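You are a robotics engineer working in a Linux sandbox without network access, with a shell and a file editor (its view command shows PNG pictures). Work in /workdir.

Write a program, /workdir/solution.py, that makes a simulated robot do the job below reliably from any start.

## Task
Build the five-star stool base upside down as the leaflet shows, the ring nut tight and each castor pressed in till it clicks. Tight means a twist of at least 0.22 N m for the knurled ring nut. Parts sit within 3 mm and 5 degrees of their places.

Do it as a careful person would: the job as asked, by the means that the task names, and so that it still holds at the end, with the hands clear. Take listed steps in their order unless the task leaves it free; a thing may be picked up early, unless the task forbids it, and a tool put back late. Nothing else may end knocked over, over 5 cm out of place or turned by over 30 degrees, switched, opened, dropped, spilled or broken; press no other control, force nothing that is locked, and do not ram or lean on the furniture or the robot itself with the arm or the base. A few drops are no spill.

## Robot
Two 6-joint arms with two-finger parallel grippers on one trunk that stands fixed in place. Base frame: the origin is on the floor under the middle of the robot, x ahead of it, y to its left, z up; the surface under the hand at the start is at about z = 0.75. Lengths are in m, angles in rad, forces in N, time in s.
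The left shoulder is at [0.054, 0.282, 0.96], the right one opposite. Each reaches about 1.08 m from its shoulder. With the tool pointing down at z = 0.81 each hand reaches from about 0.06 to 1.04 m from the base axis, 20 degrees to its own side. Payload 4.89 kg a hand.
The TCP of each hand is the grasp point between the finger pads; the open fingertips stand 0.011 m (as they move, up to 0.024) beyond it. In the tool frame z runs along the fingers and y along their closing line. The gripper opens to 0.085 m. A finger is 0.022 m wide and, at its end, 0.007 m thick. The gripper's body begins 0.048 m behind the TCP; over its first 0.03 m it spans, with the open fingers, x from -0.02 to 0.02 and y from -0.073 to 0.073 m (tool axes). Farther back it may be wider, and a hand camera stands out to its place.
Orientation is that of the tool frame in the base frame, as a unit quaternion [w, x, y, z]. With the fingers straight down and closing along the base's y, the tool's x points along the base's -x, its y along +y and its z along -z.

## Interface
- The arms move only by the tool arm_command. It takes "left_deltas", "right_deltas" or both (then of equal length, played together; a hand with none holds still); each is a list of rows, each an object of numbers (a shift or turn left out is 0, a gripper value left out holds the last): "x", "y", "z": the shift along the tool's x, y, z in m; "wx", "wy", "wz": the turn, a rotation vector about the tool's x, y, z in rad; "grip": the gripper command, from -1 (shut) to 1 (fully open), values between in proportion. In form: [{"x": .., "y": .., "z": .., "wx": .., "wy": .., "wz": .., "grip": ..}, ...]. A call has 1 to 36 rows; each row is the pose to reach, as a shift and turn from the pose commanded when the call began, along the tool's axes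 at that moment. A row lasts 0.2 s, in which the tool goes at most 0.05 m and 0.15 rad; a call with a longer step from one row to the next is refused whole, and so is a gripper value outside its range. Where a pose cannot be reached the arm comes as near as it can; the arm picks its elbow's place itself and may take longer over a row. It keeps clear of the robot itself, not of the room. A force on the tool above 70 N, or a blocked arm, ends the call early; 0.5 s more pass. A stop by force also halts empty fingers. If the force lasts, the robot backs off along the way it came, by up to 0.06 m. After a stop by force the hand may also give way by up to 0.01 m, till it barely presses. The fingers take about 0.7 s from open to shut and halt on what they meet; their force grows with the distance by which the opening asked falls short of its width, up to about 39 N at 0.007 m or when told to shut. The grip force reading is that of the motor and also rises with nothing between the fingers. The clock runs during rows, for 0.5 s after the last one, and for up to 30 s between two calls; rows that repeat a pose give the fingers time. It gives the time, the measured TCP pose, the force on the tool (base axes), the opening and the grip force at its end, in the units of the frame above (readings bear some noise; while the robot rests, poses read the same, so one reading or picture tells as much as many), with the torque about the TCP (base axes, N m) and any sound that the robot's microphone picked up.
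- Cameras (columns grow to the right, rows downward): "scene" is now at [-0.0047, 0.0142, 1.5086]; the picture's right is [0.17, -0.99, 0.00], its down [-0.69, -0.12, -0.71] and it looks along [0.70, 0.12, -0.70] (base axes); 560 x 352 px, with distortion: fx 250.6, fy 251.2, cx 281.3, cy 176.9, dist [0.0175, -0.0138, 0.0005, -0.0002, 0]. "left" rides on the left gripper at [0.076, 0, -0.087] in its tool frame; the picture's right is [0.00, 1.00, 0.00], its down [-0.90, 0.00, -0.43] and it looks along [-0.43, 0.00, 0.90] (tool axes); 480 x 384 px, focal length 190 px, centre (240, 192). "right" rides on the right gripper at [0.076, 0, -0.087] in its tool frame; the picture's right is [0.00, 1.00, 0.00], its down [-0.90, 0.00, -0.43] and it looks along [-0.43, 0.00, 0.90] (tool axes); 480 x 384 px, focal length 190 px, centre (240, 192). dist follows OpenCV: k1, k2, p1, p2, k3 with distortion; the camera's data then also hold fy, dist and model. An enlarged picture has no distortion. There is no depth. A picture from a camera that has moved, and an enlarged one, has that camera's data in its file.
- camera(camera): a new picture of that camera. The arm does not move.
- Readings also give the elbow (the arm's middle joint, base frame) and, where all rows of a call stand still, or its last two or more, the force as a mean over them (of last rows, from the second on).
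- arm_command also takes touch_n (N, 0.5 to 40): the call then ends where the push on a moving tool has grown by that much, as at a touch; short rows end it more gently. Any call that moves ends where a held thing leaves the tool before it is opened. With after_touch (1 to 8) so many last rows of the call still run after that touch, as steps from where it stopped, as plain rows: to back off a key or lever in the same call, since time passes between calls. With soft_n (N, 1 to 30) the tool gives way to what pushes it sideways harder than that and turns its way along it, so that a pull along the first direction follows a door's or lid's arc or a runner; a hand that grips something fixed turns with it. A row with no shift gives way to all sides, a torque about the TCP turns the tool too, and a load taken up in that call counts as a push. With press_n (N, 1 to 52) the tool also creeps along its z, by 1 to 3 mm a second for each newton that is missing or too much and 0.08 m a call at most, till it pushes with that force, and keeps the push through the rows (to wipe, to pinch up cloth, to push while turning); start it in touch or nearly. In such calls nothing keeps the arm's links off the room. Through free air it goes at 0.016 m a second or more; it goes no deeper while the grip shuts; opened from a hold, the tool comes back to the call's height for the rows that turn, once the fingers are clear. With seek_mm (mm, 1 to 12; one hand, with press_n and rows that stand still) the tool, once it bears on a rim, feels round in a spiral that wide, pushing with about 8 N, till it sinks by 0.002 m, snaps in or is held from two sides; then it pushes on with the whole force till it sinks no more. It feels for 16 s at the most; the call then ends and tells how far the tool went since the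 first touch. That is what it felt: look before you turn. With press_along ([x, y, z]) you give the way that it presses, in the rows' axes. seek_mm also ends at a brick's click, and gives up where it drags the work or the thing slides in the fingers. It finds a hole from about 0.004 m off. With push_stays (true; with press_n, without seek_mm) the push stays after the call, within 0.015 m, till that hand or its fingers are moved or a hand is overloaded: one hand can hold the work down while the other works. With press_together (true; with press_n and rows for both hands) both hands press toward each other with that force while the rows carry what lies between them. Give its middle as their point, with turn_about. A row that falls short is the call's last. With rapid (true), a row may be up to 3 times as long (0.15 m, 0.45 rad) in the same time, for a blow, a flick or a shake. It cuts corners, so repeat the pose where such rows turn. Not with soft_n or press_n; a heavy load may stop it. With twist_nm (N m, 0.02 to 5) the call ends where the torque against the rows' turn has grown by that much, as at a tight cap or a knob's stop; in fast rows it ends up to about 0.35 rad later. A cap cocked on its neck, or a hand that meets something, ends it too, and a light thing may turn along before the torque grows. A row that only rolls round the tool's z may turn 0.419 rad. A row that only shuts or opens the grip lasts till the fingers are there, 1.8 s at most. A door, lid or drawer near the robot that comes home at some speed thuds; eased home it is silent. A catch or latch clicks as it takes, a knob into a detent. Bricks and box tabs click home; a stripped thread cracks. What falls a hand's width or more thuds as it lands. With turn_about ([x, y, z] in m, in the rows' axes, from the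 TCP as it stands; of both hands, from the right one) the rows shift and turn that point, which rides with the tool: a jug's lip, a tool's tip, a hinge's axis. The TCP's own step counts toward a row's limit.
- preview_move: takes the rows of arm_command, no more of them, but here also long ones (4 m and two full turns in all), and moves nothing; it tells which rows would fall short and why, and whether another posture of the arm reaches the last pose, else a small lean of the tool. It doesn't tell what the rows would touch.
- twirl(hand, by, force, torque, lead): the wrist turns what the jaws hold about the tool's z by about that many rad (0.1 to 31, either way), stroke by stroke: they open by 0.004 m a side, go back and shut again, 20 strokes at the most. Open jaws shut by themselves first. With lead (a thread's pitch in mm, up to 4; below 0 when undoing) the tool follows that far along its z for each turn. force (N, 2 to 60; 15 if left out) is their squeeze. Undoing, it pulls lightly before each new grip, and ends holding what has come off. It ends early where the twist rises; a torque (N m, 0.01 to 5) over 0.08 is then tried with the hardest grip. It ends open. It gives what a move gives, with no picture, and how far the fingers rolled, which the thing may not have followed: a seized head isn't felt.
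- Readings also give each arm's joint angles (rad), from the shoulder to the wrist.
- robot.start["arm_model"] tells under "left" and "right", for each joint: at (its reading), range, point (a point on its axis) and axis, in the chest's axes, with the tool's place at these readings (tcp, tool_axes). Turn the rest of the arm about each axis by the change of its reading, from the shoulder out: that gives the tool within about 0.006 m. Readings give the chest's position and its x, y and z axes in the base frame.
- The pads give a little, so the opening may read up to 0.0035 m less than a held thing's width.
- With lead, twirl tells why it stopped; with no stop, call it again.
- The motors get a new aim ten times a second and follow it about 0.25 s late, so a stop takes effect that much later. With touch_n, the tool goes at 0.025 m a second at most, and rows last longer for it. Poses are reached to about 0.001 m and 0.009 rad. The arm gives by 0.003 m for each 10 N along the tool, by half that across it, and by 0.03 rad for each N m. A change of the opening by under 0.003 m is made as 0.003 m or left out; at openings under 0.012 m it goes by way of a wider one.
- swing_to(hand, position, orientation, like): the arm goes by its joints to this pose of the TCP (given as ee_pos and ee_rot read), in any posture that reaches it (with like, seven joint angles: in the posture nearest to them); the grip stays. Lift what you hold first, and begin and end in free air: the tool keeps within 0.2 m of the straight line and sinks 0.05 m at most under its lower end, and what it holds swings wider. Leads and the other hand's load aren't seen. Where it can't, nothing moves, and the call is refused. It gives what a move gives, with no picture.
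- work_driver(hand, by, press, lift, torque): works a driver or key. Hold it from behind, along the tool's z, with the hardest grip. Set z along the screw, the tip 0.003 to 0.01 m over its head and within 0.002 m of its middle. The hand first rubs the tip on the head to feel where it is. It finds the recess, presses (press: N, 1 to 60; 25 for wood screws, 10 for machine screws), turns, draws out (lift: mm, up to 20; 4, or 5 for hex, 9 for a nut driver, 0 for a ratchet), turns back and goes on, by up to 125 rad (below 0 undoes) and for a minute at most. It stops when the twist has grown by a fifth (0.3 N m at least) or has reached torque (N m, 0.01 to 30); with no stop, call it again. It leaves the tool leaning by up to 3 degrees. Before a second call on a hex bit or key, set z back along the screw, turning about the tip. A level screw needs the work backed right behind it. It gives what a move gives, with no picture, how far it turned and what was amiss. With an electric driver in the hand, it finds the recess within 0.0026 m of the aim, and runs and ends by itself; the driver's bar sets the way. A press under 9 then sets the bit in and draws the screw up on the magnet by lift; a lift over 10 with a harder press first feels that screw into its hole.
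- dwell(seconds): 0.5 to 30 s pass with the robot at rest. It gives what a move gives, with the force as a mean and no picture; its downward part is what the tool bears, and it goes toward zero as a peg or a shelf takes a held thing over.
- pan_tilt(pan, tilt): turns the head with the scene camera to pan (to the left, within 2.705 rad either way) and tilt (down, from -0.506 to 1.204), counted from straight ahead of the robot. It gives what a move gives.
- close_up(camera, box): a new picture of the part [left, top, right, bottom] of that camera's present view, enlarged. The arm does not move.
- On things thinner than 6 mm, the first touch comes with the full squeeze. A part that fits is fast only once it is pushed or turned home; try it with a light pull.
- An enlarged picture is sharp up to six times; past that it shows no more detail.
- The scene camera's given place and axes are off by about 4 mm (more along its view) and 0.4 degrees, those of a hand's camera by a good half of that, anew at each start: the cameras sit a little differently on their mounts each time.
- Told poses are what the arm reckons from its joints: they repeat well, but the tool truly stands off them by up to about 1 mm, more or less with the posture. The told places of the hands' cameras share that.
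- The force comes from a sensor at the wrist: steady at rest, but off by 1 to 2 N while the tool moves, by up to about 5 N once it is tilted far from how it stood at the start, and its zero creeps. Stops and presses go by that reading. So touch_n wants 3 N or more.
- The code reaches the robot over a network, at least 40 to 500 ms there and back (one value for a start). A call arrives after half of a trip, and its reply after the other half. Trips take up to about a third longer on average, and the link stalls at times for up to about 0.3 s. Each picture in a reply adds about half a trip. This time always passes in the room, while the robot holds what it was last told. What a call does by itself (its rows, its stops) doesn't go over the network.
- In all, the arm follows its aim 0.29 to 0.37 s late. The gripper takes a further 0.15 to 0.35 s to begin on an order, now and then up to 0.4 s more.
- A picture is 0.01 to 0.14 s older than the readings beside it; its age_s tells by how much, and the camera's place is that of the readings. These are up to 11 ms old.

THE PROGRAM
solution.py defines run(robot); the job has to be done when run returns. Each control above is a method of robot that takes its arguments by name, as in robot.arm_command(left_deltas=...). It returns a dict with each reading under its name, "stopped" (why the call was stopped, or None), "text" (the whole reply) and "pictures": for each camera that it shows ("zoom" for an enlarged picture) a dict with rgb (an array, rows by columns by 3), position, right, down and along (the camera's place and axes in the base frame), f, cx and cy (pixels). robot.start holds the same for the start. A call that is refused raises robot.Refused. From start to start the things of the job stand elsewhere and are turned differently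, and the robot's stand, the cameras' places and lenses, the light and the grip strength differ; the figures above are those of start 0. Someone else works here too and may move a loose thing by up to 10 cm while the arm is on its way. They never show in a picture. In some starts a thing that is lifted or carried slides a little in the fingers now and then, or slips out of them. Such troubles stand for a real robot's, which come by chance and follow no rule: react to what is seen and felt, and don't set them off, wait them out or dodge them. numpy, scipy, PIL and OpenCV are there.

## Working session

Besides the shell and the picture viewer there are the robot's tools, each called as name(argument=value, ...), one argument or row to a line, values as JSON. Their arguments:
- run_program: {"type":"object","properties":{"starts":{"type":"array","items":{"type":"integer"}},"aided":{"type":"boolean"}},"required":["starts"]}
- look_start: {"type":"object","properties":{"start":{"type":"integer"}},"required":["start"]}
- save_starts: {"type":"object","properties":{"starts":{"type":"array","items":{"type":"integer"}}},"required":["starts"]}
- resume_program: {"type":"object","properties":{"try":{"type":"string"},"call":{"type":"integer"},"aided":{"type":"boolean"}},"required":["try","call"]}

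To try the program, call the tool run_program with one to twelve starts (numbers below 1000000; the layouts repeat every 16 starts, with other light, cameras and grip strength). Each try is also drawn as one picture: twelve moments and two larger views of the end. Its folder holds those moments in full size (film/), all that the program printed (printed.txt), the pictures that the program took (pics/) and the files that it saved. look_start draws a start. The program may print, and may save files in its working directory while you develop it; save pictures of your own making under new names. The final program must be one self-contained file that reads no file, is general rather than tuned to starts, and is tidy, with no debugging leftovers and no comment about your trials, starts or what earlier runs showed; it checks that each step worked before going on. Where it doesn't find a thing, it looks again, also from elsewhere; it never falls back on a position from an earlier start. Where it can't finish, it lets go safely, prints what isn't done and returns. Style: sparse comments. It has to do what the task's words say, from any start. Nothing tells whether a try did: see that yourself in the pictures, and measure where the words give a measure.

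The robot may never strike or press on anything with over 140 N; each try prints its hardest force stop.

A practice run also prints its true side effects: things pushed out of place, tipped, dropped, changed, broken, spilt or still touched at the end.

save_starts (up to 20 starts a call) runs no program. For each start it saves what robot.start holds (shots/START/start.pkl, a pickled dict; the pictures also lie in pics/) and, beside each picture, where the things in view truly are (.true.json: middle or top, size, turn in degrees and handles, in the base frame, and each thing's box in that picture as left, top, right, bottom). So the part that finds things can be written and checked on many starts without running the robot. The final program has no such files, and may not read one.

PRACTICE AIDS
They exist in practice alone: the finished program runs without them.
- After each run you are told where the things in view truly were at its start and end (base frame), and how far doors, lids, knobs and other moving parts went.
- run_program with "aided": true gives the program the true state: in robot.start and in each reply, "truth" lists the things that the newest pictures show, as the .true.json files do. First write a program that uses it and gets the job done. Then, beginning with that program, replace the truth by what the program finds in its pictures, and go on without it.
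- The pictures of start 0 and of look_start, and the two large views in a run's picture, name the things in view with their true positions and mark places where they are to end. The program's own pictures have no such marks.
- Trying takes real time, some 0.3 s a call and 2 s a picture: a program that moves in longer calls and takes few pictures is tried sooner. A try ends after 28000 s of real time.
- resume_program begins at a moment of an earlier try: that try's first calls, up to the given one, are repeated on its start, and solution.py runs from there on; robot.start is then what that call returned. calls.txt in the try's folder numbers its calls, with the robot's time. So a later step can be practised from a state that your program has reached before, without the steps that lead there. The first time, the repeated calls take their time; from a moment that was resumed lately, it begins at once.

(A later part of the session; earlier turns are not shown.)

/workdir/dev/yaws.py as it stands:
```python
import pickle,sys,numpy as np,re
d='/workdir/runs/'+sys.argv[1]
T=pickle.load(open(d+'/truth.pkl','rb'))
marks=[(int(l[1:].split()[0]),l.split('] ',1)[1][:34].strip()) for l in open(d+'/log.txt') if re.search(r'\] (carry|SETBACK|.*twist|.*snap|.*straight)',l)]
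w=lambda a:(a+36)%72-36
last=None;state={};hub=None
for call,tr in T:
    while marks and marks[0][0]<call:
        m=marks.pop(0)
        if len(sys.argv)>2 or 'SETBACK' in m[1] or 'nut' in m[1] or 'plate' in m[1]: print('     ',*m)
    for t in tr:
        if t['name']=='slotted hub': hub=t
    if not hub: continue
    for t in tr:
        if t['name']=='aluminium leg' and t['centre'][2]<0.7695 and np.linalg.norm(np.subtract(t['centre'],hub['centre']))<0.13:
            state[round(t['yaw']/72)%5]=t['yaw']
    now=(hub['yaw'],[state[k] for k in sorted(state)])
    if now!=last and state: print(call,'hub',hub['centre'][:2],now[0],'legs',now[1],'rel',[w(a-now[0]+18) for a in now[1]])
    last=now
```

run_program(
  starts=[116,121,122,123,124,125,126,127,128,129,132],
  aided=true,
)

```text
start 116: the program ran to its end; ended at 1345 s after 652 calls; force stops 0; side effects: none; picture: runs/050_start116/film.png
truly, at the start (base frame, m): slotted hub middle [0.722, 0.17, 0.783], turned 45.0 degrees; aluminium leg middle [0.631, 0.547, 0.777], turned -87.0 degrees; nylon sleeve middle [0.647, -0.109, 0.771], turned -91.0 degrees; aluminium leg middle [0.687, 0.55, 0.777], turned -87.0 degrees; nylon sleeve middle [0.736, -0.064, 0.771], turned -96.0 degrees; aluminium leg middle [0.743, 0.553, 0.777], turned -87.0 degrees; nylon sleeve middle [0.728, 0.01, 0.759], turned -175.0 degrees; aluminium leg middle [0.799, 0.557, 0.777], turned -87.0 degrees; nylon sleeve middle [0.976, -0.074, 0.762], turned 18.0 degrees; aluminium leg middle [0.855, 0.56, 0.777], turned -87.0 degrees; nylon sleeve middle [0.841, -0.027, 0.771], turned 49.0 degrees; retaining plate middle [0.943, 0.611, 0.767], turned -87.0 degrees; push-in castor middle [0.595, -0.209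, 0.783], turned -14.0 degrees; push-in castor middle [0.713, -0.13, 0.785], turned 36.0 degrees; push-in castor middle [0.795, -0.203, 0.783], turned -1.0 degrees; push-in castor middle [0.866, -0.117, 0.785], turned 175.0 degrees
truly, at the end (base frame, m): slotted hub middle [0.723, 0.22, 0.783], turned 14.0 degrees; aluminium leg middle [0.754, 0.101, 0.768], turned -76.0 degrees; aluminium leg middle [0.633, 0.293, 0.768], turned 140.0 degrees; nylon sleeve middle [0.796, 0.397, 0.776], turned -52.0 degrees; aluminium leg middle [0.768, 0.327, 0.768], turned 68.0 degrees; nylon sleeve middle [0.56, 0.112, 0.776], turned 123.0 degrees; aluminium leg middle [0.843, 0.208, 0.768], turned -4.0 degrees; nylon sleeve middle [0.773, 0.027, 0.776], turned 30.0 degrees; aluminium leg middle [0.623, 0.153, 0.768], turned -148.0 degrees; nylon sleeve middle [0.919, 0.203, 0.776], turned 62.0 degrees; retaining plate middle [0.724, 0.217, 0.794], turned -118.0 degrees; push-in castor middle [0.546, 0.104, 0.81], turned -147.0 degrees; push-in castor middle [0.777, 0.012, 0.81], turned -75.0 degrees; push-in castor middle [0.934, 0.201, 0.81], turned -6.0 degrees; push-in castor middle [0.802, 0.412, 0.81], turned 68.0 degrees; push-in castor middle [0.564, 0.352, 0.81], turned 139.0 degrees
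The base is built.

start 121: the program ran to its end; ended at 1434 s after 638 calls; force stops 0; side effects: none; picture: runs/050_start121/film.png
truly, at the start (base frame, m): slotted hub middle [0.759, 0.28, 0.783], turned -71.0 degrees; aluminium leg middle [0.599, 0.576, 0.777], turned -91.0 degrees; nylon sleeve middle [0.568, -0.227, 0.762], turned 180.0 degrees; aluminium leg middle [0.655, 0.574, 0.777], turned -91.0 degrees; nylon sleeve middle [0.764, -0.092, 0.771], turned 123.0 degrees; aluminium leg middle [0.711, 0.573, 0.777], turned -91.0 degrees; nylon sleeve middle [0.707, -0.024, 0.771], turned -139.0 degrees; aluminium leg middle [0.767, 0.572, 0.777], turned -91.0 degrees; nylon sleeve middle [0.794, 0.103, 0.762], turned -21.0 degrees; aluminium leg middle [0.823, 0.57, 0.777], turned -91.0 degrees; nylon sleeve middle [0.821, -0.017, 0.771], turned 165.0 degrees; retaining plate middle [0.979, 0.609, 0.765], turned -75.0 degrees; push-in castor middle [0.636, -0.188, 0.783], turned 55.0 degrees; push-in castor middle [0.712, -0.127, 0.783], turned -57.0 degrees; push-in castor middle [0.809, -0.202, 0.783], turned -67.0 degrees; push-in castor middle [0.82, -0.113, 0.803], turned -90.0 degrees
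truly, at the end (base frame, m): slotted hub middle [0.748, 0.248, 0.783], turned -78.0 degrees; aluminium leg middle [0.628, 0.222, 0.768], turned -168.0 degrees; nylon sleeve middle [0.923, 0.171, 0.776], turned -142.0 degrees; aluminium leg middle [0.684, 0.35, 0.768], turned 120.0 degrees; aluminium leg middle [0.824, 0.337, 0.768], turned 48.0 degrees; nylon sleeve middle [0.875, 0.393, 0.776], turned -132.0 degrees; aluminium leg middle [0.853, 0.2, 0.768], turned -23.0 degrees; aluminium leg middle [0.733, 0.129, 0.768], turned -95.0 degrees; retaining plate middle [0.745, 0.248, 0.794], turned -76.0 degrees; push-in castor middle [0.539, 0.202, 0.81], turned -167.0 degrees; push-in castor middle [0.937, 0.164, 0.81], turned -23.0 degrees; push-in castor middle [0.638, 0.429, 0.81], turned 120.0 degrees; push-in castor middle [0.724, 0.038, 0.81], turned -96.0 degrees; push-in castor middle [0.886, 0.404, 0.81], turned 46.0 degrees; knurled ring nut middle [0.744, 0.247, 0.809], turned 121.0 degrees
Trying again: a hub slipped out of the fingers.
Trying again: a castor slipped out of the fingers.
Trying again: the legs could not be measured.
The base is built.

start 122: the program ran to its end; ended at 1140 s after 596 calls; force stops 0; side effects: none; picture: runs/050_start122/film.png
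truly, at the start (base frame, m): slotted hub middle [0.744, 0.226, 0.783], turned -132.0 degrees; aluminium leg middle [0.61, 0.553, 0.777], turned -88.0 degrees; nylon sleeve middle [0.587, -0.039, 0.771], turned 32.0 degrees; aluminium leg middle [0.666, 0.554, 0.777], turned -88.0 degrees; nylon sleeve middle [0.684, -0.01, 0.771], turned -143.0 degrees; aluminium leg middle [0.722, 0.556, 0.777], turned -88.0 degrees; nylon sleeve middle [0.728, -0.112, 0.771], turned -81.0 degrees; aluminium leg middle [0.778, 0.557, 0.777], turned -88.0 degrees; nylon sleeve middle [0.838, 0.074, 0.762], turned 136.0 degrees; aluminium leg middle [0.834, 0.559, 0.777], turned -88.0 degrees; nylon sleeve middle [0.859, -0.068, 0.771], turned 54.0 degrees; retaining plate middle [0.924, 0.607, 0.767], turned -88.0 degrees; push-in castor middle [0.574, -0.241, 0.777], turned 131.0 degrees; push-in castor middle [0.618, -0.118, 0.783], turned 52.0 degrees; push-in castor middle [0.741, -0.199, 0.783], turned -7.0 degrees; push-in castor middle [1.001, -0.118, 0.774], turned 81.0 degrees
truly, at the end (base frame, m): slotted hub middle [0.733, 0.217, 0.783], turned -130.0 degrees; aluminium leg middle [0.639, 0.296, 0.768], turned 140.0 degrees; nylon sleeve middle [0.925, 0.208, 0.776], turned 56.0 degrees; aluminium leg middle [0.774, 0.331, 0.768], turned 68.0 degrees; nylon sleeve middle [0.566, 0.115, 0.776], turned -148.0 degrees; aluminium leg middle [0.76, 0.104, 0.768], turned -75.0 degrees; nylon sleeve middle [0.58, 0.344, 0.776], turned -39.0 degrees; aluminium leg middle [0.849, 0.213, 0.768], turned -4.0 degrees; nylon sleeve middle [0.802, 0.402, 0.776], turned 158.0 degrees; aluminium leg middle [0.63, 0.155, 0.768], turned -147.0 degrees; nylon sleeve middle [0.779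, 0.03, 0.776], turned 55.0 degrees; retaining plate middle [0.729, 0.219, 0.794], turned -124.0 degrees; push-in castor middle [0.782, 0.015, 0.81], turned -75.0 degrees; push-in castor middle [0.553, 0.106, 0.81], turned -148.0 degrees; push-in castor middle [0.94, 0.207, 0.81], turned -3.0 degrees; push-in castor middle [0.568, 0.354, 0.81], turned 140.0 degrees
The base is built.

start 123: the program ran to its end; ended at 1099 s after 603 calls; force stops 0; side effects: none; picture: runs/050_start123/film.png
truly, at the start (base frame, m): slotted hub middle [0.744, 0.207, 0.783], turned 170.0 degrees; aluminium leg middle [0.62, 0.579, 0.777], turned -91.0 degrees; nylon sleeve middle [0.585, -0.029, 0.771], turned 6.0 degrees; aluminium leg middle [0.676, 0.577, 0.777], turned -91.0 degrees; nylon sleeve middle [0.619, -0.145, 0.771], turned -136.0 degrees; aluminium leg middle [0.732, 0.576, 0.777], turned -91.0 degrees; nylon sleeve middle [0.736, -0.071, 0.771], turned 117.0 degrees; aluminium leg middle [0.788, 0.575, 0.777], turned -91.0 degrees; nylon sleeve middle [0.788, -0.054, 0.771], turned 113.0 degrees; aluminium leg middle [0.844, 0.573, 0.777], turned -91.0 degrees; nylon sleeve middle [0.952, 0.014, 0.762], turned -166.0 degrees; retaining plate middle [0.936, 0.616, 0.767], turned -91.0 degrees; push-in castor middle [0.603, -0.237, 0.781], turned 59.0 degrees; push-in castor middle [0.68, -0.113, 0.803], turned -90.0 degrees; push-in castor middle [0.68, -0.185, 0.783], turned 88.0 degrees; push-in castor middle [0.82, -0.113, 0.803], turned -90.0 degrees
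truly, at the end (base frame, m): slotted hub middle [0.733, 0.225, 0.783], turned 159.0 degrees; aluminium leg middle [0.642, 0.304, 0.768], turned 141.0 degrees; nylon sleeve middle [0.804, 0.411, 0.776], turned 44.0 degrees; aluminium leg middle [0.777, 0.34, 0.768], turned 69.0 degrees; aluminium leg middle [0.766, 0.113, 0.768], turned -74.0 degrees; nylon sleeve middle [0.583, 0.352, 0.776], turned 157.0 degrees; aluminium leg middle [0.854, 0.222, 0.768], turned -3.0 degrees; nylon sleeve middle [0.571, 0.122, 0.776], turned 72.0 degrees; aluminium leg middle [0.634, 0.163, 0.768], turned -147.0 degrees; nylon sleeve middle [0.786, 0.04, 0.776], turned -166.0 degrees; retaining plate middle [0.735, 0.228, 0.794], turned -124.0 degrees; push-in castor middle [0.571, 0.362, 0.81], turned 140.0 degrees; push-in castor middle [0.809, 0.425, 0.81], turned 70.0 degrees; push-in castor middle [0.558, 0.113, 0.81], turned -147.0 degrees; push-in castor middle [0.791, 0.025, 0.81], turned -73.0 degrees; push-in castor middle [0.945, 0.218, 0.81], turned -2.0 degrees
The base is built.

start 124: the program ran to its end; ended at 1413 s after 691 calls; force stops 0; side effects: none; picture: runs/050_start124/film.png
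truly, at the start (base frame, m): slotted hub middle [0.79, 0.138, 0.783], turned -25.0 degrees; aluminium leg middle [0.608, 0.475, 0.777], turned -90.0 degrees; nylon sleeve middle [0.607, -0.183, 0.771], turned -74.0 degrees; aluminium leg middle [0.664, 0.475, 0.777], turned -90.0 degrees; nylon sleeve middle [0.773, -0.073, 0.76], turned 157.0 degrees; aluminium leg middle [0.72, 0.476, 0.777], turned -90.0 degrees; nylon sleeve middle [0.567, -0.106, 0.762], turned -33.0 degrees; aluminium leg middle [0.776, 0.476, 0.777], turned -90.0 degrees; nylon sleeve middle [0.988, -0.115, 0.762], turned -104.0 degrees; aluminium leg middle [0.832, 0.476, 0.777], turned -90.0 degrees; nylon sleeve middle [0.836, -0.118, 0.771], turned 50.0 degrees; retaining plate middle [0.922, 0.522, 0.767], turned -90.0 degrees; push-in castor middle [0.565, -0.301, 0.782], turned -22.0 degrees; push-in castor middle [0.751, -0.213, 0.783], turned -169.0 degrees; push-in castor middle [0.754, -0.307, 0.783], turned 12.0 degrees; push-in castor middle [0.82, -0.213, 0.803], turned -90.0 degrees
truly, at the end (base frame, m): slotted hub middle [0.721, 0.133, 0.783], turned -56.0 degrees; aluminium leg middle [0.622, 0.202, 0.768], turned 144.0 degrees; aluminium leg middle [0.756, 0.243, 0.768], turned 72.0 degrees; nylon sleeve middle [0.78, 0.315, 0.776], turned 130.0 degrees; aluminium leg middle [0.837, 0.129, 0.768], turned 0.0 degrees; aluminium leg middle [0.752, 0.016, 0.768], turned -73.0 degrees; aluminium leg middle [0.619, 0.063, 0.768], turned -145.0 degrees; retaining plate middle [0.718, 0.13, 0.794], turned -121.0 degrees; push-in castor middle [0.547, 0.255, 0.81], turned 144.0 degrees; push-in castor middle [0.544, 0.01, 0.81], turned -145.0 degrees; push-in castor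 middle [0.928, 0.128, 0.81], turned 0.0 degrees; push-in castor middle [0.779, -0.071, 0.81], turned -72.0 degrees; push-in castor middle [1.007, 0.021, 0.777], turned -74.0 degrees; knurled ring nut middle [0.717, 0.131, 0.809], turned -125.0 degrees
Trying again: a castor slipped out of the fingers.
Trying again: no way to take a castor.
Trying again: no way to take a castor.
Trying again: no way to take a castor.
Trying again: no way to take a castor.
Trying again: no way to take a castor.
Trying again: no way to take a castor.
Trying again: no way to take a castor.
Trying again: no way to take a castor.
Trying again: no way to take a castor.
Not done: fitting 1 x castor

start 125: the program ran to its end; ended at 1372 s after 735 calls; force stops 0; side effects: none; picture: runs/050_start125/film.png
truly, at the start (base frame, m): slotted hub middle [0.73, 0.259, 0.783], turned -146.0 degrees; aluminium leg middle [0.625, 0.561, 0.777], turned -90.0 degrees; nylon sleeve middle [0.552, -0.095, 0.76], turned 55.0 degrees; aluminium leg middle [0.681, 0.561, 0.777], turned -90.0 degrees; nylon sleeve middle [0.662, 0.012, 0.76], turned 148.0 degrees; aluminium leg middle [0.737, 0.562, 0.777], turned -90.0 degrees; nylon sleeve middle [0.615, -0.073, 0.771], turned 90.0 degrees; aluminium leg middle [0.793, 0.562, 0.777], turned -90.0 degrees; nylon sleeve middle [0.786, -0.045, 0.771], turned 60.0 degrees; aluminium leg middle [0.849, 0.562, 0.777], turned -90.0 degrees; nylon sleeve middle [0.944, 0.013, 0.762], turned -159.0 degrees; retaining plate middle [0.94, 0.608, 0.767], turned -90.0 degrees; push-in castor middle [0.562, -0.197, 0.78], turned 170.0 degrees; push-in castor middle [0.681, -0.14, 0.789], turned 71.0 degrees; push-in castor middle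 [0.664, -0.264, 0.774], turned 127.0 degrees; push-in castor middle [0.801, -0.151, 0.783], turned 159.0 degrees
truly, at the end (base frame, m): slotted hub middle [0.739, 0.221, 0.783], turned -129.0 degrees; aluminium leg middle [0.767, 0.108, 0.768], turned -75.0 degrees; nylon sleeve middle [0.572, 0.118, 0.776], turned -98.0 degrees; aluminium leg middle [0.643, 0.299, 0.768], turned 141.0 degrees; nylon sleeve middle [0.931, 0.212, 0.776], turned 131.0 degrees; aluminium leg middle [0.778, 0.335, 0.768], turned 69.0 degrees; nylon sleeve middle [0.805, 0.405, 0.776], turned 129.0 degrees; aluminium leg middle [0.855, 0.217, 0.768], turned -3.0 degrees; nylon sleeve middle [0.584, 0.346, 0.776], turned 84.0 degrees; aluminium leg middle [0.636, 0.159, 0.768], turned -147.0 degrees; nylon sleeve middle [0.786, 0.035, 0.776], turned -135.0 degrees; retaining plate middle [0.736, 0.223, 0.794], turned -122.0 degrees; push-in castor middle [0.946, 0.212, 0.81], turned -3.0 degrees; push-in castor middle [0.559, 0.109, 0.81], turned -146.0 degrees; push-in castor middle [0.572, 0.356, 0.81], turned 141.0 degrees; push-in castor middle [0.811, 0.42, 0.81], turned 69.0 degrees
Trying again: a retaining plate slipped out of the fingers.
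Trying again: a sleeve slipped out of the fingers.
Trying again: a sleeve slipped out of the fingers.
The base is built.

start 126: the program ran to its end; ended at 1126 s after 587 calls; force stops 0; side effects: none; picture: runs/050_start126/film.png
truly, at the start (base frame, m): slotted hub middle [0.835, 0.383, 0.783], turned 99.0 degrees; aluminium leg middle [0.611, 0.681, 0.777], turned -91.0 degrees; nylon sleeve middle [0.777, 0.021, 0.771], turned 62.0 degrees; aluminium leg middle [0.667, 0.68, 0.777], turned -91.0 degrees; nylon sleeve middle [0.705, 0.035, 0.771], turned 23.0 degrees; aluminium leg middle [0.723, 0.679, 0.777], turned -91.0 degrees; nylon sleeve middle [0.763, 0.082, 0.771], turned 11.0 degrees; aluminium leg middle [0.779, 0.678, 0.777], turned -91.0 degrees; nylon sleeve middle [0.865, 0.192, 0.762], turned -33.0 degrees; aluminium leg middle [0.835, 0.677, 0.777], turned -91.0 degrees; nylon sleeve middle [0.821, 0.123, 0.762], turned 151.0 degrees; retaining plate middle [0.927, 0.721, 0.767], turned -91.0 degrees; push-in castor middle [0.613, -0.108, 0.783], turned 27.0 degrees; push-in castor middle [0.615, -0.017, 0.783], turned 30.0 degrees; push-in castor middle [0.75, -0.085, 0.803], turned -90.0 degrees; push-in castor middle [0.852, -0.025, 0.783], turned -81.0 degrees
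truly, at the end (base frame, m): slotted hub middle [0.729, 0.332, 0.783], turned 87.0 degrees; aluminium leg middle [0.64, 0.406, 0.768], turned 142.0 degrees; nylon sleeve middle [0.58, 0.453, 0.776], turned 102.0 degrees; aluminium leg middle [0.774, 0.443, 0.768], turned 69.0 degrees; nylon sleeve middle [0.785, 0.144, 0.776], turned 44.0 degrees; aluminium leg middle [0.852, 0.327, 0.768], turned -2.0 degrees; nylon sleeve middle [0.571, 0.223, 0.776], turned 15.0 degrees; aluminium leg middle [0.634, 0.266, 0.768], turned -146.0 degrees; nylon sleeve middle [0.928, 0.324, 0.776], turned -18.0 degrees; aluminium leg middle [0.765, 0.217, 0.768], turned -74.0 degrees; nylon sleeve middle [0.801, 0.514, 0.776], turned 180.0 degrees; retaining plate middle [0.733, 0.331, 0.794], turned -123.0 degrees; push-in castor middle [0.79, 0.129, 0.81], turned -74.0 degrees; push-in castor middle [0.568, 0.463, 0.81], turned 142.0 degrees; push-in castor middle [0.806, 0.529, 0.81], turned 73.0 degrees; push-in castor middle [0.943, 0.323, 0.81], turned -3.0 degrees
The base is built.

start 127: the program ran to its end; ended at 1287 s after 679 calls; force stops 0; side effects: none; picture: runs/050_start127/film.png
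truly, at the start (base frame, m): slotted hub middle [0.746, 0.217, 0.783], turned -163.0 degrees; aluminium leg middle [0.607, 0.574, 0.777], turned -90.0 degrees; nylon sleeve middle [0.646, 0.022, 0.759], turned 180.0 degrees; aluminium leg middle [0.663, 0.574, 0.777], turned -90.0 degrees; nylon sleeve middle [0.621, -0.122, 0.771], turned -1.0 degrees; aluminium leg middle [0.719, 0.574, 0.777], turned -90.0 degrees; nylon sleeve middle [0.595, -0.032, 0.771], turned -178.0 degrees; aluminium leg middle [0.775, 0.574, 0.777], turned -90.0 degrees; nylon sleeve middle [0.865, 0.067, 0.762], turned -16.0 degrees; aluminium leg middle [0.831, 0.574, 0.777], turned -90.0 degrees; nylon sleeve middle [0.907, 0.013, 0.762], turned -147.0 degrees; retaining plate middle [0.922, 0.62, 0.767], turned -90.0 degrees; push-in castor middle [0.57, -0.202, 0.783], turned -135.0 degrees; push-in castor middle [0.716, -0.1, 0.783], turned 150.0 degrees; push-in castor middle [0.74, -0.199, 0.783], turned 55.0 degrees; push-in castor middle [0.876, -0.139, 0.783], turned -147.0 degrees
truly, at the end (base frame, m): slotted hub middle [0.691, 0.332, 0.783], turned -144.0 degrees; aluminium leg middle [0.618, 0.432, 0.768], turned 126.0 degrees; nylon sleeve middle [0.688, 0.141, 0.776], turned 134.0 degrees; aluminium leg middle [0.758, 0.432, 0.768], turned 54.0 degrees; nylon sleeve middle [0.574, 0.493, 0.776], turned 22.0 degrees; aluminium leg middle [0.688, 0.217, 0.768], turned -90.0 degrees; nylon sleeve middle [0.874, 0.275, 0.776], turned 162.0 degrees; aluminium leg middle [0.802, 0.298, 0.768], turned -18.0 degrees; aluminium leg middle [0.574, 0.298, 0.768], turned -162.0 degrees; retaining plate middle [0.688, 0.334, 0.794], turned -139.0 degrees; push-in castor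 middle [0.488, 0.27, 0.81], turned -161.0 degrees; push-in castor middle [0.812, 0.506, 0.81], turned 54.0 degrees; push-in castor middle [0.689, 0.125, 0.81], turned -89.0 degrees; push-in castor middle [0.564, 0.506, 0.81], turned 126.0 degrees; push-in castor middle [0.889, 0.27, 0.81], turned -18.0 degrees; knurled ring nut middle [0.688, 0.335, 0.809], turned 29.0 degrees
Trying again: a castor is stuck.
The base is built.

start 128: the program ran to its end; ended at 1112 s after 601 calls; force stops 0; side effects: none; picture: runs/050_start128/film.png
truly, at the start (base frame, m): slotted hub middle [0.823, 0.167, 0.783], turned -49.0 degrees; aluminium leg middle [0.607, 0.524, 0.777], turned -90.0 degrees; nylon sleeve middle [0.579, -0.253, 0.771], turned -141.0 degrees; aluminium leg middle [0.663, 0.524, 0.777], turned -90.0 degrees; nylon sleeve middle [0.763, -0.091, 0.771], turned -55.0 degrees; aluminium leg middle [0.719, 0.524, 0.777], turned -90.0 degrees; nylon sleeve middle [0.715, -0.09, 0.771], turned -56.0 degrees; aluminium leg middle [0.775, 0.524, 0.777], turned -90.0 degrees; nylon sleeve middle [0.796, -0.011, 0.762], turned 110.0 degrees; aluminium leg middle [0.831, 0.524, 0.777], turned -90.0 degrees; nylon sleeve middle [0.897, -0.112, 0.771], turned -69.0 degrees; retaining plate middle [0.922, 0.57, 0.767], turned -90.0 degrees; push-in castor middle [0.591, -0.164, 0.785], turned 168.0 degrees; push-in castor middle [0.668, -0.158, 0.803], turned -91.0 degrees; push-in castor middle [0.819, -0.256, 0.783], turned -62.0 degrees; push-in castor middle [1.004, -0.111, 0.774], turned 104.0 degrees
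truly, at the end (base frame, m): slotted hub middle [0.725, 0.186, 0.783], turned -56.0 degrees; aluminium leg middle [0.628, 0.256, 0.768], turned 143.0 degrees; nylon sleeve middle [0.561, 0.073, 0.776], turned -118.0 degrees; aluminium leg middle [0.762, 0.296, 0.768], turned 70.0 degrees; nylon sleeve middle [0.568, 0.302, 0.776], turned -37.0 degrees; aluminium leg middle [0.756, 0.069, 0.768], turned -73.0 degrees; nylon sleeve middle [0.917, 0.178, 0.776], turned -46.0 degrees; aluminium leg middle [0.841, 0.18, 0.768], turned -1.0 degrees; nylon sleeve middle [0.788, 0.368, 0.776], turned 135.0 degrees; aluminium leg middle [0.623, 0.116, 0.768], turned -145.0 degrees; nylon sleeve middle [0.778, -0.003, 0.776], turned -73.0 degrees; retaining plate middle [0.722, 0.183, 0.794], turned -123.0 degrees; push-in castor middle [0.793, 0.382, 0.81], turned 71.0 degrees; push-in castor middle [0.548, 0.064, 0.81], turned -146.0 degrees; push-in castor middle [0.555, 0.312, 0.81], turned 142.0 degrees; push-in castor middle [0.933, 0.178, 0.81], turned -1.0 degrees
Trying again: the fingers missed a sleeve.
The base is built.

start 129: the program ran to its end; ended at 1286 s after 674 calls; force stops 0; side effects: none; picture: runs/050_start129/film.png
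truly, at the start (base frame, m): slotted hub middle [0.809, 0.273, 0.783], turned -174.0 degrees; aluminium leg middle [0.626, 0.58, 0.777], turned -93.0 degrees; nylon sleeve middle [0.565, -0.012, 0.762], turned 71.0 degrees; aluminium leg middle [0.682, 0.577, 0.777], turned -93.0 degrees; nylon sleeve middle [0.778, -0.046, 0.771], turned 5.0 degrees; aluminium leg middle [0.738, 0.574, 0.777], turned -93.0 degrees; nylon sleeve middle [0.655, -0.113, 0.771], turned -121.0 degrees; aluminium leg middle [0.794, 0.57, 0.777], turned -93.0 degrees; nylon sleeve middle [0.986, -0.011, 0.762], turned 156.0 degrees; aluminium leg middle [0.849, 0.567, 0.777], turned -93.0 degrees; nylon sleeve middle [0.849, -0.034, 0.771], turned -93.0 degrees; push-in castor middle [0.616, -0.193, 0.783], turned 24.0 degrees; push-in castor middle [0.591, -0.107, 0.783], turned -160.0 degrees; push-in castor middle [0.77, -0.205, 0.784], turned -29.0 degrees; push-in castor middle [0.82, -0.113, 0.803], turned -90.0 degrees; push-in castor middle [0.954, -0.163, 0.782], turned 113.0 degrees
truly, at the end (base frame, m): slotted hub middle [0.734, 0.223, 0.783], turned 159.0 degrees; aluminium leg middle [0.643, 0.302, 0.768], turned 141.0 degrees; nylon sleeve middle [0.572, 0.121, 0.776], turned 78.0 degrees; aluminium leg middle [0.778, 0.338, 0.768], turned 69.0 degrees; nylon sleeve middle [0.806, 0.409, 0.776], turned 47.0 degrees; aluminium leg middle [0.766, 0.111, 0.768], turned -75.0 degrees; nylon sleeve middle [0.584, 0.35, 0.776], turned -98.0 degrees; aluminium leg middle [0.855, 0.22, 0.768], turned -3.0 degrees; nylon sleeve middle [0.931, 0.216, 0.776], turned 160.0 degrees; aluminium leg middle [0.635, 0.162, 0.768], turned -147.0 degrees; nylon sleeve middle [0.785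, 0.038, 0.776], turned 15.0 degrees; retaining plate middle [0.736, 0.226, 0.794], turned -123.0 degrees; push-in castor middle [0.572, 0.36, 0.81], turned 141.0 degrees; push-in castor middle [0.558, 0.113, 0.81], turned -147.0 degrees; push-in castor middle [0.811, 0.424, 0.81], turned 69.0 degrees; push-in castor middle [0.789, 0.023, 0.81], turned -76.0 degrees
Trying again: a sleeve slipped out of the fingers.
The base is built.

start 132: the program ran to its end; ended at 1368 s after 612 calls; force stops 0; side effects: none; picture: runs/050_start132/film.png
truly, at the start (base frame, m): slotted hub middle [0.722, 0.17, 0.783], turned 45.0 degrees; aluminium leg middle [0.631, 0.547, 0.777], turned -87.0 degrees; nylon sleeve middle [0.647, -0.109, 0.771], turned -91.0 degrees; aluminium leg middle [0.687, 0.55, 0.777], turned -87.0 degrees; nylon sleeve middle [0.736, -0.064, 0.771], turned -96.0 degrees; aluminium leg middle [0.743, 0.553, 0.777], turned -87.0 degrees; nylon sleeve middle [0.728, 0.01, 0.759], turned -175.0 degrees; aluminium leg middle [0.799, 0.557, 0.777], turned -87.0 degrees; nylon sleeve middle [0.976, -0.074, 0.762], turned 18.0 degrees; aluminium leg middle [0.855, 0.56, 0.777], turned -87.0 degrees; nylon sleeve middle [0.841, -0.027, 0.771], turned 49.0 degrees; retaining plate middle [0.943, 0.611, 0.767], turned -87.0 degrees; push-in castor middle [0.595, -0.209, 0.783], turned -14.0 degrees; push-in castor middle [0.713, -0.13, 0.785], turned 36.0 degrees; push-in castor middle [0.795, -0.203, 0.783], turned -1.0 degrees; push-in castor middle [0.866, -0.117, 0.785], turned 175.0 degrees
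truly, at the end (base frame, m): slotted hub middle [0.723, 0.218, 0.783], turned 14.0 degrees; aluminium leg middle [0.754, 0.099, 0.768], turned -75.0 degrees; aluminium leg middle [0.632, 0.29, 0.768], turned 140.0 degrees; nylon sleeve middle [0.796, 0.396, 0.776], turned -52.0 degrees; aluminium leg middle [0.768, 0.326, 0.768], turned 68.0 degrees; nylon sleeve middle [0.561, 0.108, 0.776], turned 144.0 degrees; aluminium leg middle [0.843, 0.207, 0.768], turned -3.0 degrees; nylon sleeve middle [0.774, 0.026, 0.776], turned 13.0 degrees; aluminium leg middle [0.624, 0.149, 0.768], turned -147.0 degrees; nylon sleeve middle [0.574, 0.338, 0.776], turned 80.0 degrees; retaining plate middle [0.723, 0.214, 0.794], turned -132.0 degrees; push-in castor middle [0.778, 0.011, 0.81], turned -74.0 degrees; push-in castor middle [0.547, 0.1, 0.81], turned -147.0 degrees; push-in castor middle [0.935, 0.202, 0.81], turned -3.0 degrees; push-in castor middle [0.801, 0.411, 0.81], turned 72.0 degrees; push-in castor middle [0.562, 0.348, 0.81], turned 140.0 degrees
The base is built.
```

```bash
cd /workdir; ls runs/050_start124/pics 2>/dev/null | wc -l; cp -r runs/050_start124 runs/050_start127 runs/050_start121 keep/; grep -E "gauge" runs/049_start110/log.txt | sed 's/np.float64//g; s/[()]//g' | cut -c1-140; python3 dev/yaws.py 049_start110 | tail -4 | cut -c1-130; echo; grep -B7 -A1 "could not be measured" runs/050_start121/log.txt | cut -c1-150; echo; grep -B6 "is stuck" runs/050_start127/log.txt | cut -c1-170; grep " star " runs/050_start127/log.txt runs/050_start121/log.txt | cut -c10-100
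```

```text
520
[538 t1110 c125]   gauge 0.92 -3.49 [142.5, 2.08, -72.8, 2.55, -1.1, 2.41, 70.6, 2.16, -145.6, 1.97]
[589 t1199 c128]   gauge 0.94 -2.82 [140.2, -1.06, -75.8, -0.98, -3.3, -0.59, 68.5, -0.84, -147.9, -1.07]
[632 t1278 c130]   gauge 0.95 -3.29 [141.1, 0.25, -74.8, 0.49, -3.4, -0.1, 69.3, 0.56, -146.6, 0.75]
[650 t1308 c133]   gauge 0.95 -3.58 [141.1, 0.67, -74.9, 0.78, -3.4, 0.24, 69.4, 0.93, -147.3, 0.45]
[668 t1335 c135]   gauge 0.92 -2.4 [141.1, -0.92, -74.8, -0.54, -3.4, -1.17, 68.5, -1.22, -147.2, -0.96]
[711 t1414 c138]   gauge 0.86 -2.39 [141.6, -0.4, -74.8, -0.59, -2.1, 0.04, 69.8, 0.05, -146.4, -0.14]
626 hub [0.725, 0.331] 87.0 legs [-4.0, 69.0, 141.0, -147.0, -75.0] rel [-1.0, 0.0, 0.0, 0.0, 0.0]
662 hub [0.725, 0.331] 87.0 legs [-4.0, 68.0, 141.0, -147.0, -75.0] rel [-1.0, -1.0, 0.0, 0.0, 0.0]
679 hub [0.725, 0.331] 87.0 legs [-4.0, 70.0, 141.0, -147.0, -75.0] rel [-1.0, 1.0, 0.0, 0.0, 0.0]
695 hub [0.725, 0.331] 87.0 legs [-2.0, 70.0, 141.0, -147.0, -75.0] rel [1.0, 1.0, 0.0, 0.0, 0.0]

[571 t1304 c110]   see#187 leg 0.61 moved [ 4.47 -0.08  0.02] [ 0.   -0.    1.64] at [751.54 250.89 749.54] tilt 0.0
[571 t1304 c110]   see#188 leg 0.6 moved [-0.2  -0.03  0.01] [-0.   -0.    0.03] at [745.48 244.4  749.66] tilt 0.0
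[572 t1304 c110]   see#189 hub 0.81 moved [ 2.62 -0.29 -0.03] [-0.   -0.   -0.68] at [746.33 246.56 748.84] tilt 0.0
[573 t1304 c110]   see#190 leg 0.77 moved [-0.19  0.04  0.04] [-0.    0.    0.41] at [745.46 247.64 749.69] tilt 0.0
[574 t1304 c110]   see#191 leg 0.69 moved [ 0.14 -0.04  0.03] [-0.    0.   -0.26] at [743.98 246.13 749.88] tilt 0.0
[575 t1304 c111]   see#192 leg 0.63 moved [ 3.2  -2.37  0.08] [ 0.   -0.    1.75] at [747.51 246.39 750.14] tilt 0.0
[576 t1304 c111]   see#193 leg 0.61 moved [ 3.28 -1.23  0.05] [0.   0.   0.42] at [748.25 248.37 749.57] tilt 0.0
[576 t1304 c111] SETBACK the legs could not be measured
[578 t1311 c111]   star 0.58 [-0.23 -0.09  0.  ] 0.0

[537 t1029 c155]   see#186 castor 0.79 moved [-0.62  0.18 -0.37] [0.   0.   0.09] at [685.85 143.21 766.69] tilt 0.0
[537 t1029 c155] carry castor left cost 0.65 [685.45 127.22 824.79] to seat [923.45 225.32 766.61] tilts 0.0 0.0
[540 t1035 c155]   grip 49.1 49 [ 1.2 -0.1  0.9]
[541 t1037 c155]   heft castor 5 12.4 HEAVY
[543 t1041 c155]   heft castor 2 11.0 HEAVY
[545 t1046 c155]   heft castor 1 11.0 HEAVY
[548 t1051 c155] SETBACK a castor is stuck
start127/log.txt:[262 t467 c81]   star 0.76 [-0.26  0.12  0.  ] -1.0
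start127/log.txt:[289 t519 c83]   star 0.76 [1.03 0.82 0.  ] 0.0
start127/log.txt:[552 t1058 c156]   star 0.7 [-41.64 105.72   0.  ] -17.0
start127/log.txt:[618 t1191 c197]   star 0.75 [0.52 0.17 0.  ] 0.0
start127/log.txt:[671 t1278 c200]   star 0.76 [-0.26  0.12  0.  ] 0.0
start121/log.txt:[277 t611 c66]   star 0.59 [0.52 0.15 0.  ] -2.0
start121/log.txt:[301 t670 c68]   star 0.61 [ 0.88 -0.51  0.  ] -1.0
start121/log.txt:[476 t1062 c91]   star 0.61 [0.05 0.08 0.  ] 0.0
start121/log.txt:[571 t1304 c110]   star 0.57 [ 0.14 -0.04  0.  ] 0.0
start121/log.txt:[578 t1311 c111]   star 0.58 [-0.23 -0.09  0.  ] 0.0
start121/log.txt:[630 t1420 c114]   star 0.59 [0.05 0.12 0.  ] 0.0
```

```bash
cd /workdir && grep -B5 -A14 "SETBACK a castor slipped" runs/050_start124/log.txt | grep -v "see#[0-9]* leg" | cut -c1-170
```

```text
[417 t826 c81]   see#150 castor 0.88 moved [0.1  0.1  0.36] [ 0.   -0.    0.22] at [ 990.79 -237.29  781.95] tilt 90.0
[417 t826 c81] carry castor right cost 5.73 [ 930.57 -239.56  781.95] to seat [911.53 126.75 766.86] tilts 42.0 48.0
[420 t833 c81]   grip 57.7 58.03 [-1.   0.1 -0.4]
[421 t834 c81]   heft castor 5 1.8
[422 t839 c81]    STOP arm_command stopped in row 17 (right hand): the held thing left the tool; the commanded pose is now the measured one
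[422 t839 c81] SETBACK a castor slipped out of the fingers
[429 t858 c82]   star 0.77 [-0.22 -0.01  0.  ] 0.0
[442 t872 c85]   cand 0 castor [ 758. -326.  775.] 89 0.77
[443 t872 c86]   see#156 castor 0.74 moved [-0.33  2.14  6.8 ] [ 0.72 -0.06  0.02] at [ 729.95 -270.16  781.99] tilt 90.0
[443 t872 c86]   cand 0 castor [998.  33. 785.] 83 0.66
[444 t872 c87]   see#157 castor 0.86 moved [ 4.15  3.6  -7.72] [-0.35  0.91  1.05] at [1017.46  -17.28  754.73] tilt 83.52
[444 t872 c87]   cand 0 castor [778. 294. 825.] 4 0.38
[445 t872 c87]   see#158 castor 0.36 moved [ 2.54  1.16 -0.18] [-12.18  -1.18   1.65] at [787.45 301.27 765.63] tilt 9.09
[445 t872 c88]   cand 0 castor [ 570. -306.  775.] 90 0.37
[446 t872 c89]   see#159 castor 0.41 moved [-3.78 -3.3  -0.03] [ 79.62 160.77 -12.06] at [ 536.44 -360.63  782.01] tilt 98.0
```

```bash
cd /workdir && ls && wc -l src/*.py && ls runs | tail -30
```

```text
build.py
cands.py
dev
final_040.py
held.py
keep
pics
runs
shots
solution.py
src
src_019
src_bak_035
src_bak_041
start0
stats.py
tools_truth.py
why.sh
   94 src/10_geom.py
  283 src/20_shapes.py
  342 src/30_vision.py
  215 src/40_bench.py
  150 src/50_arm.py
  293 src/60_plan.py
  565 src/70_job.py
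 1942 total
048_start103
048_start104
048_start105
048_start106
048_start107
048_start108
048_start11008
049_start109
049_start110
049_start111
049_start112
049_start113
049_start114
049_start115
049_start116
049_start117
049_start118
049_start119
049_start120
050_start116
050_start121
050_start122
050_start123
050_start124
050_start125
050_start126
050_start127
050_start128
050_start129
050_start132
```

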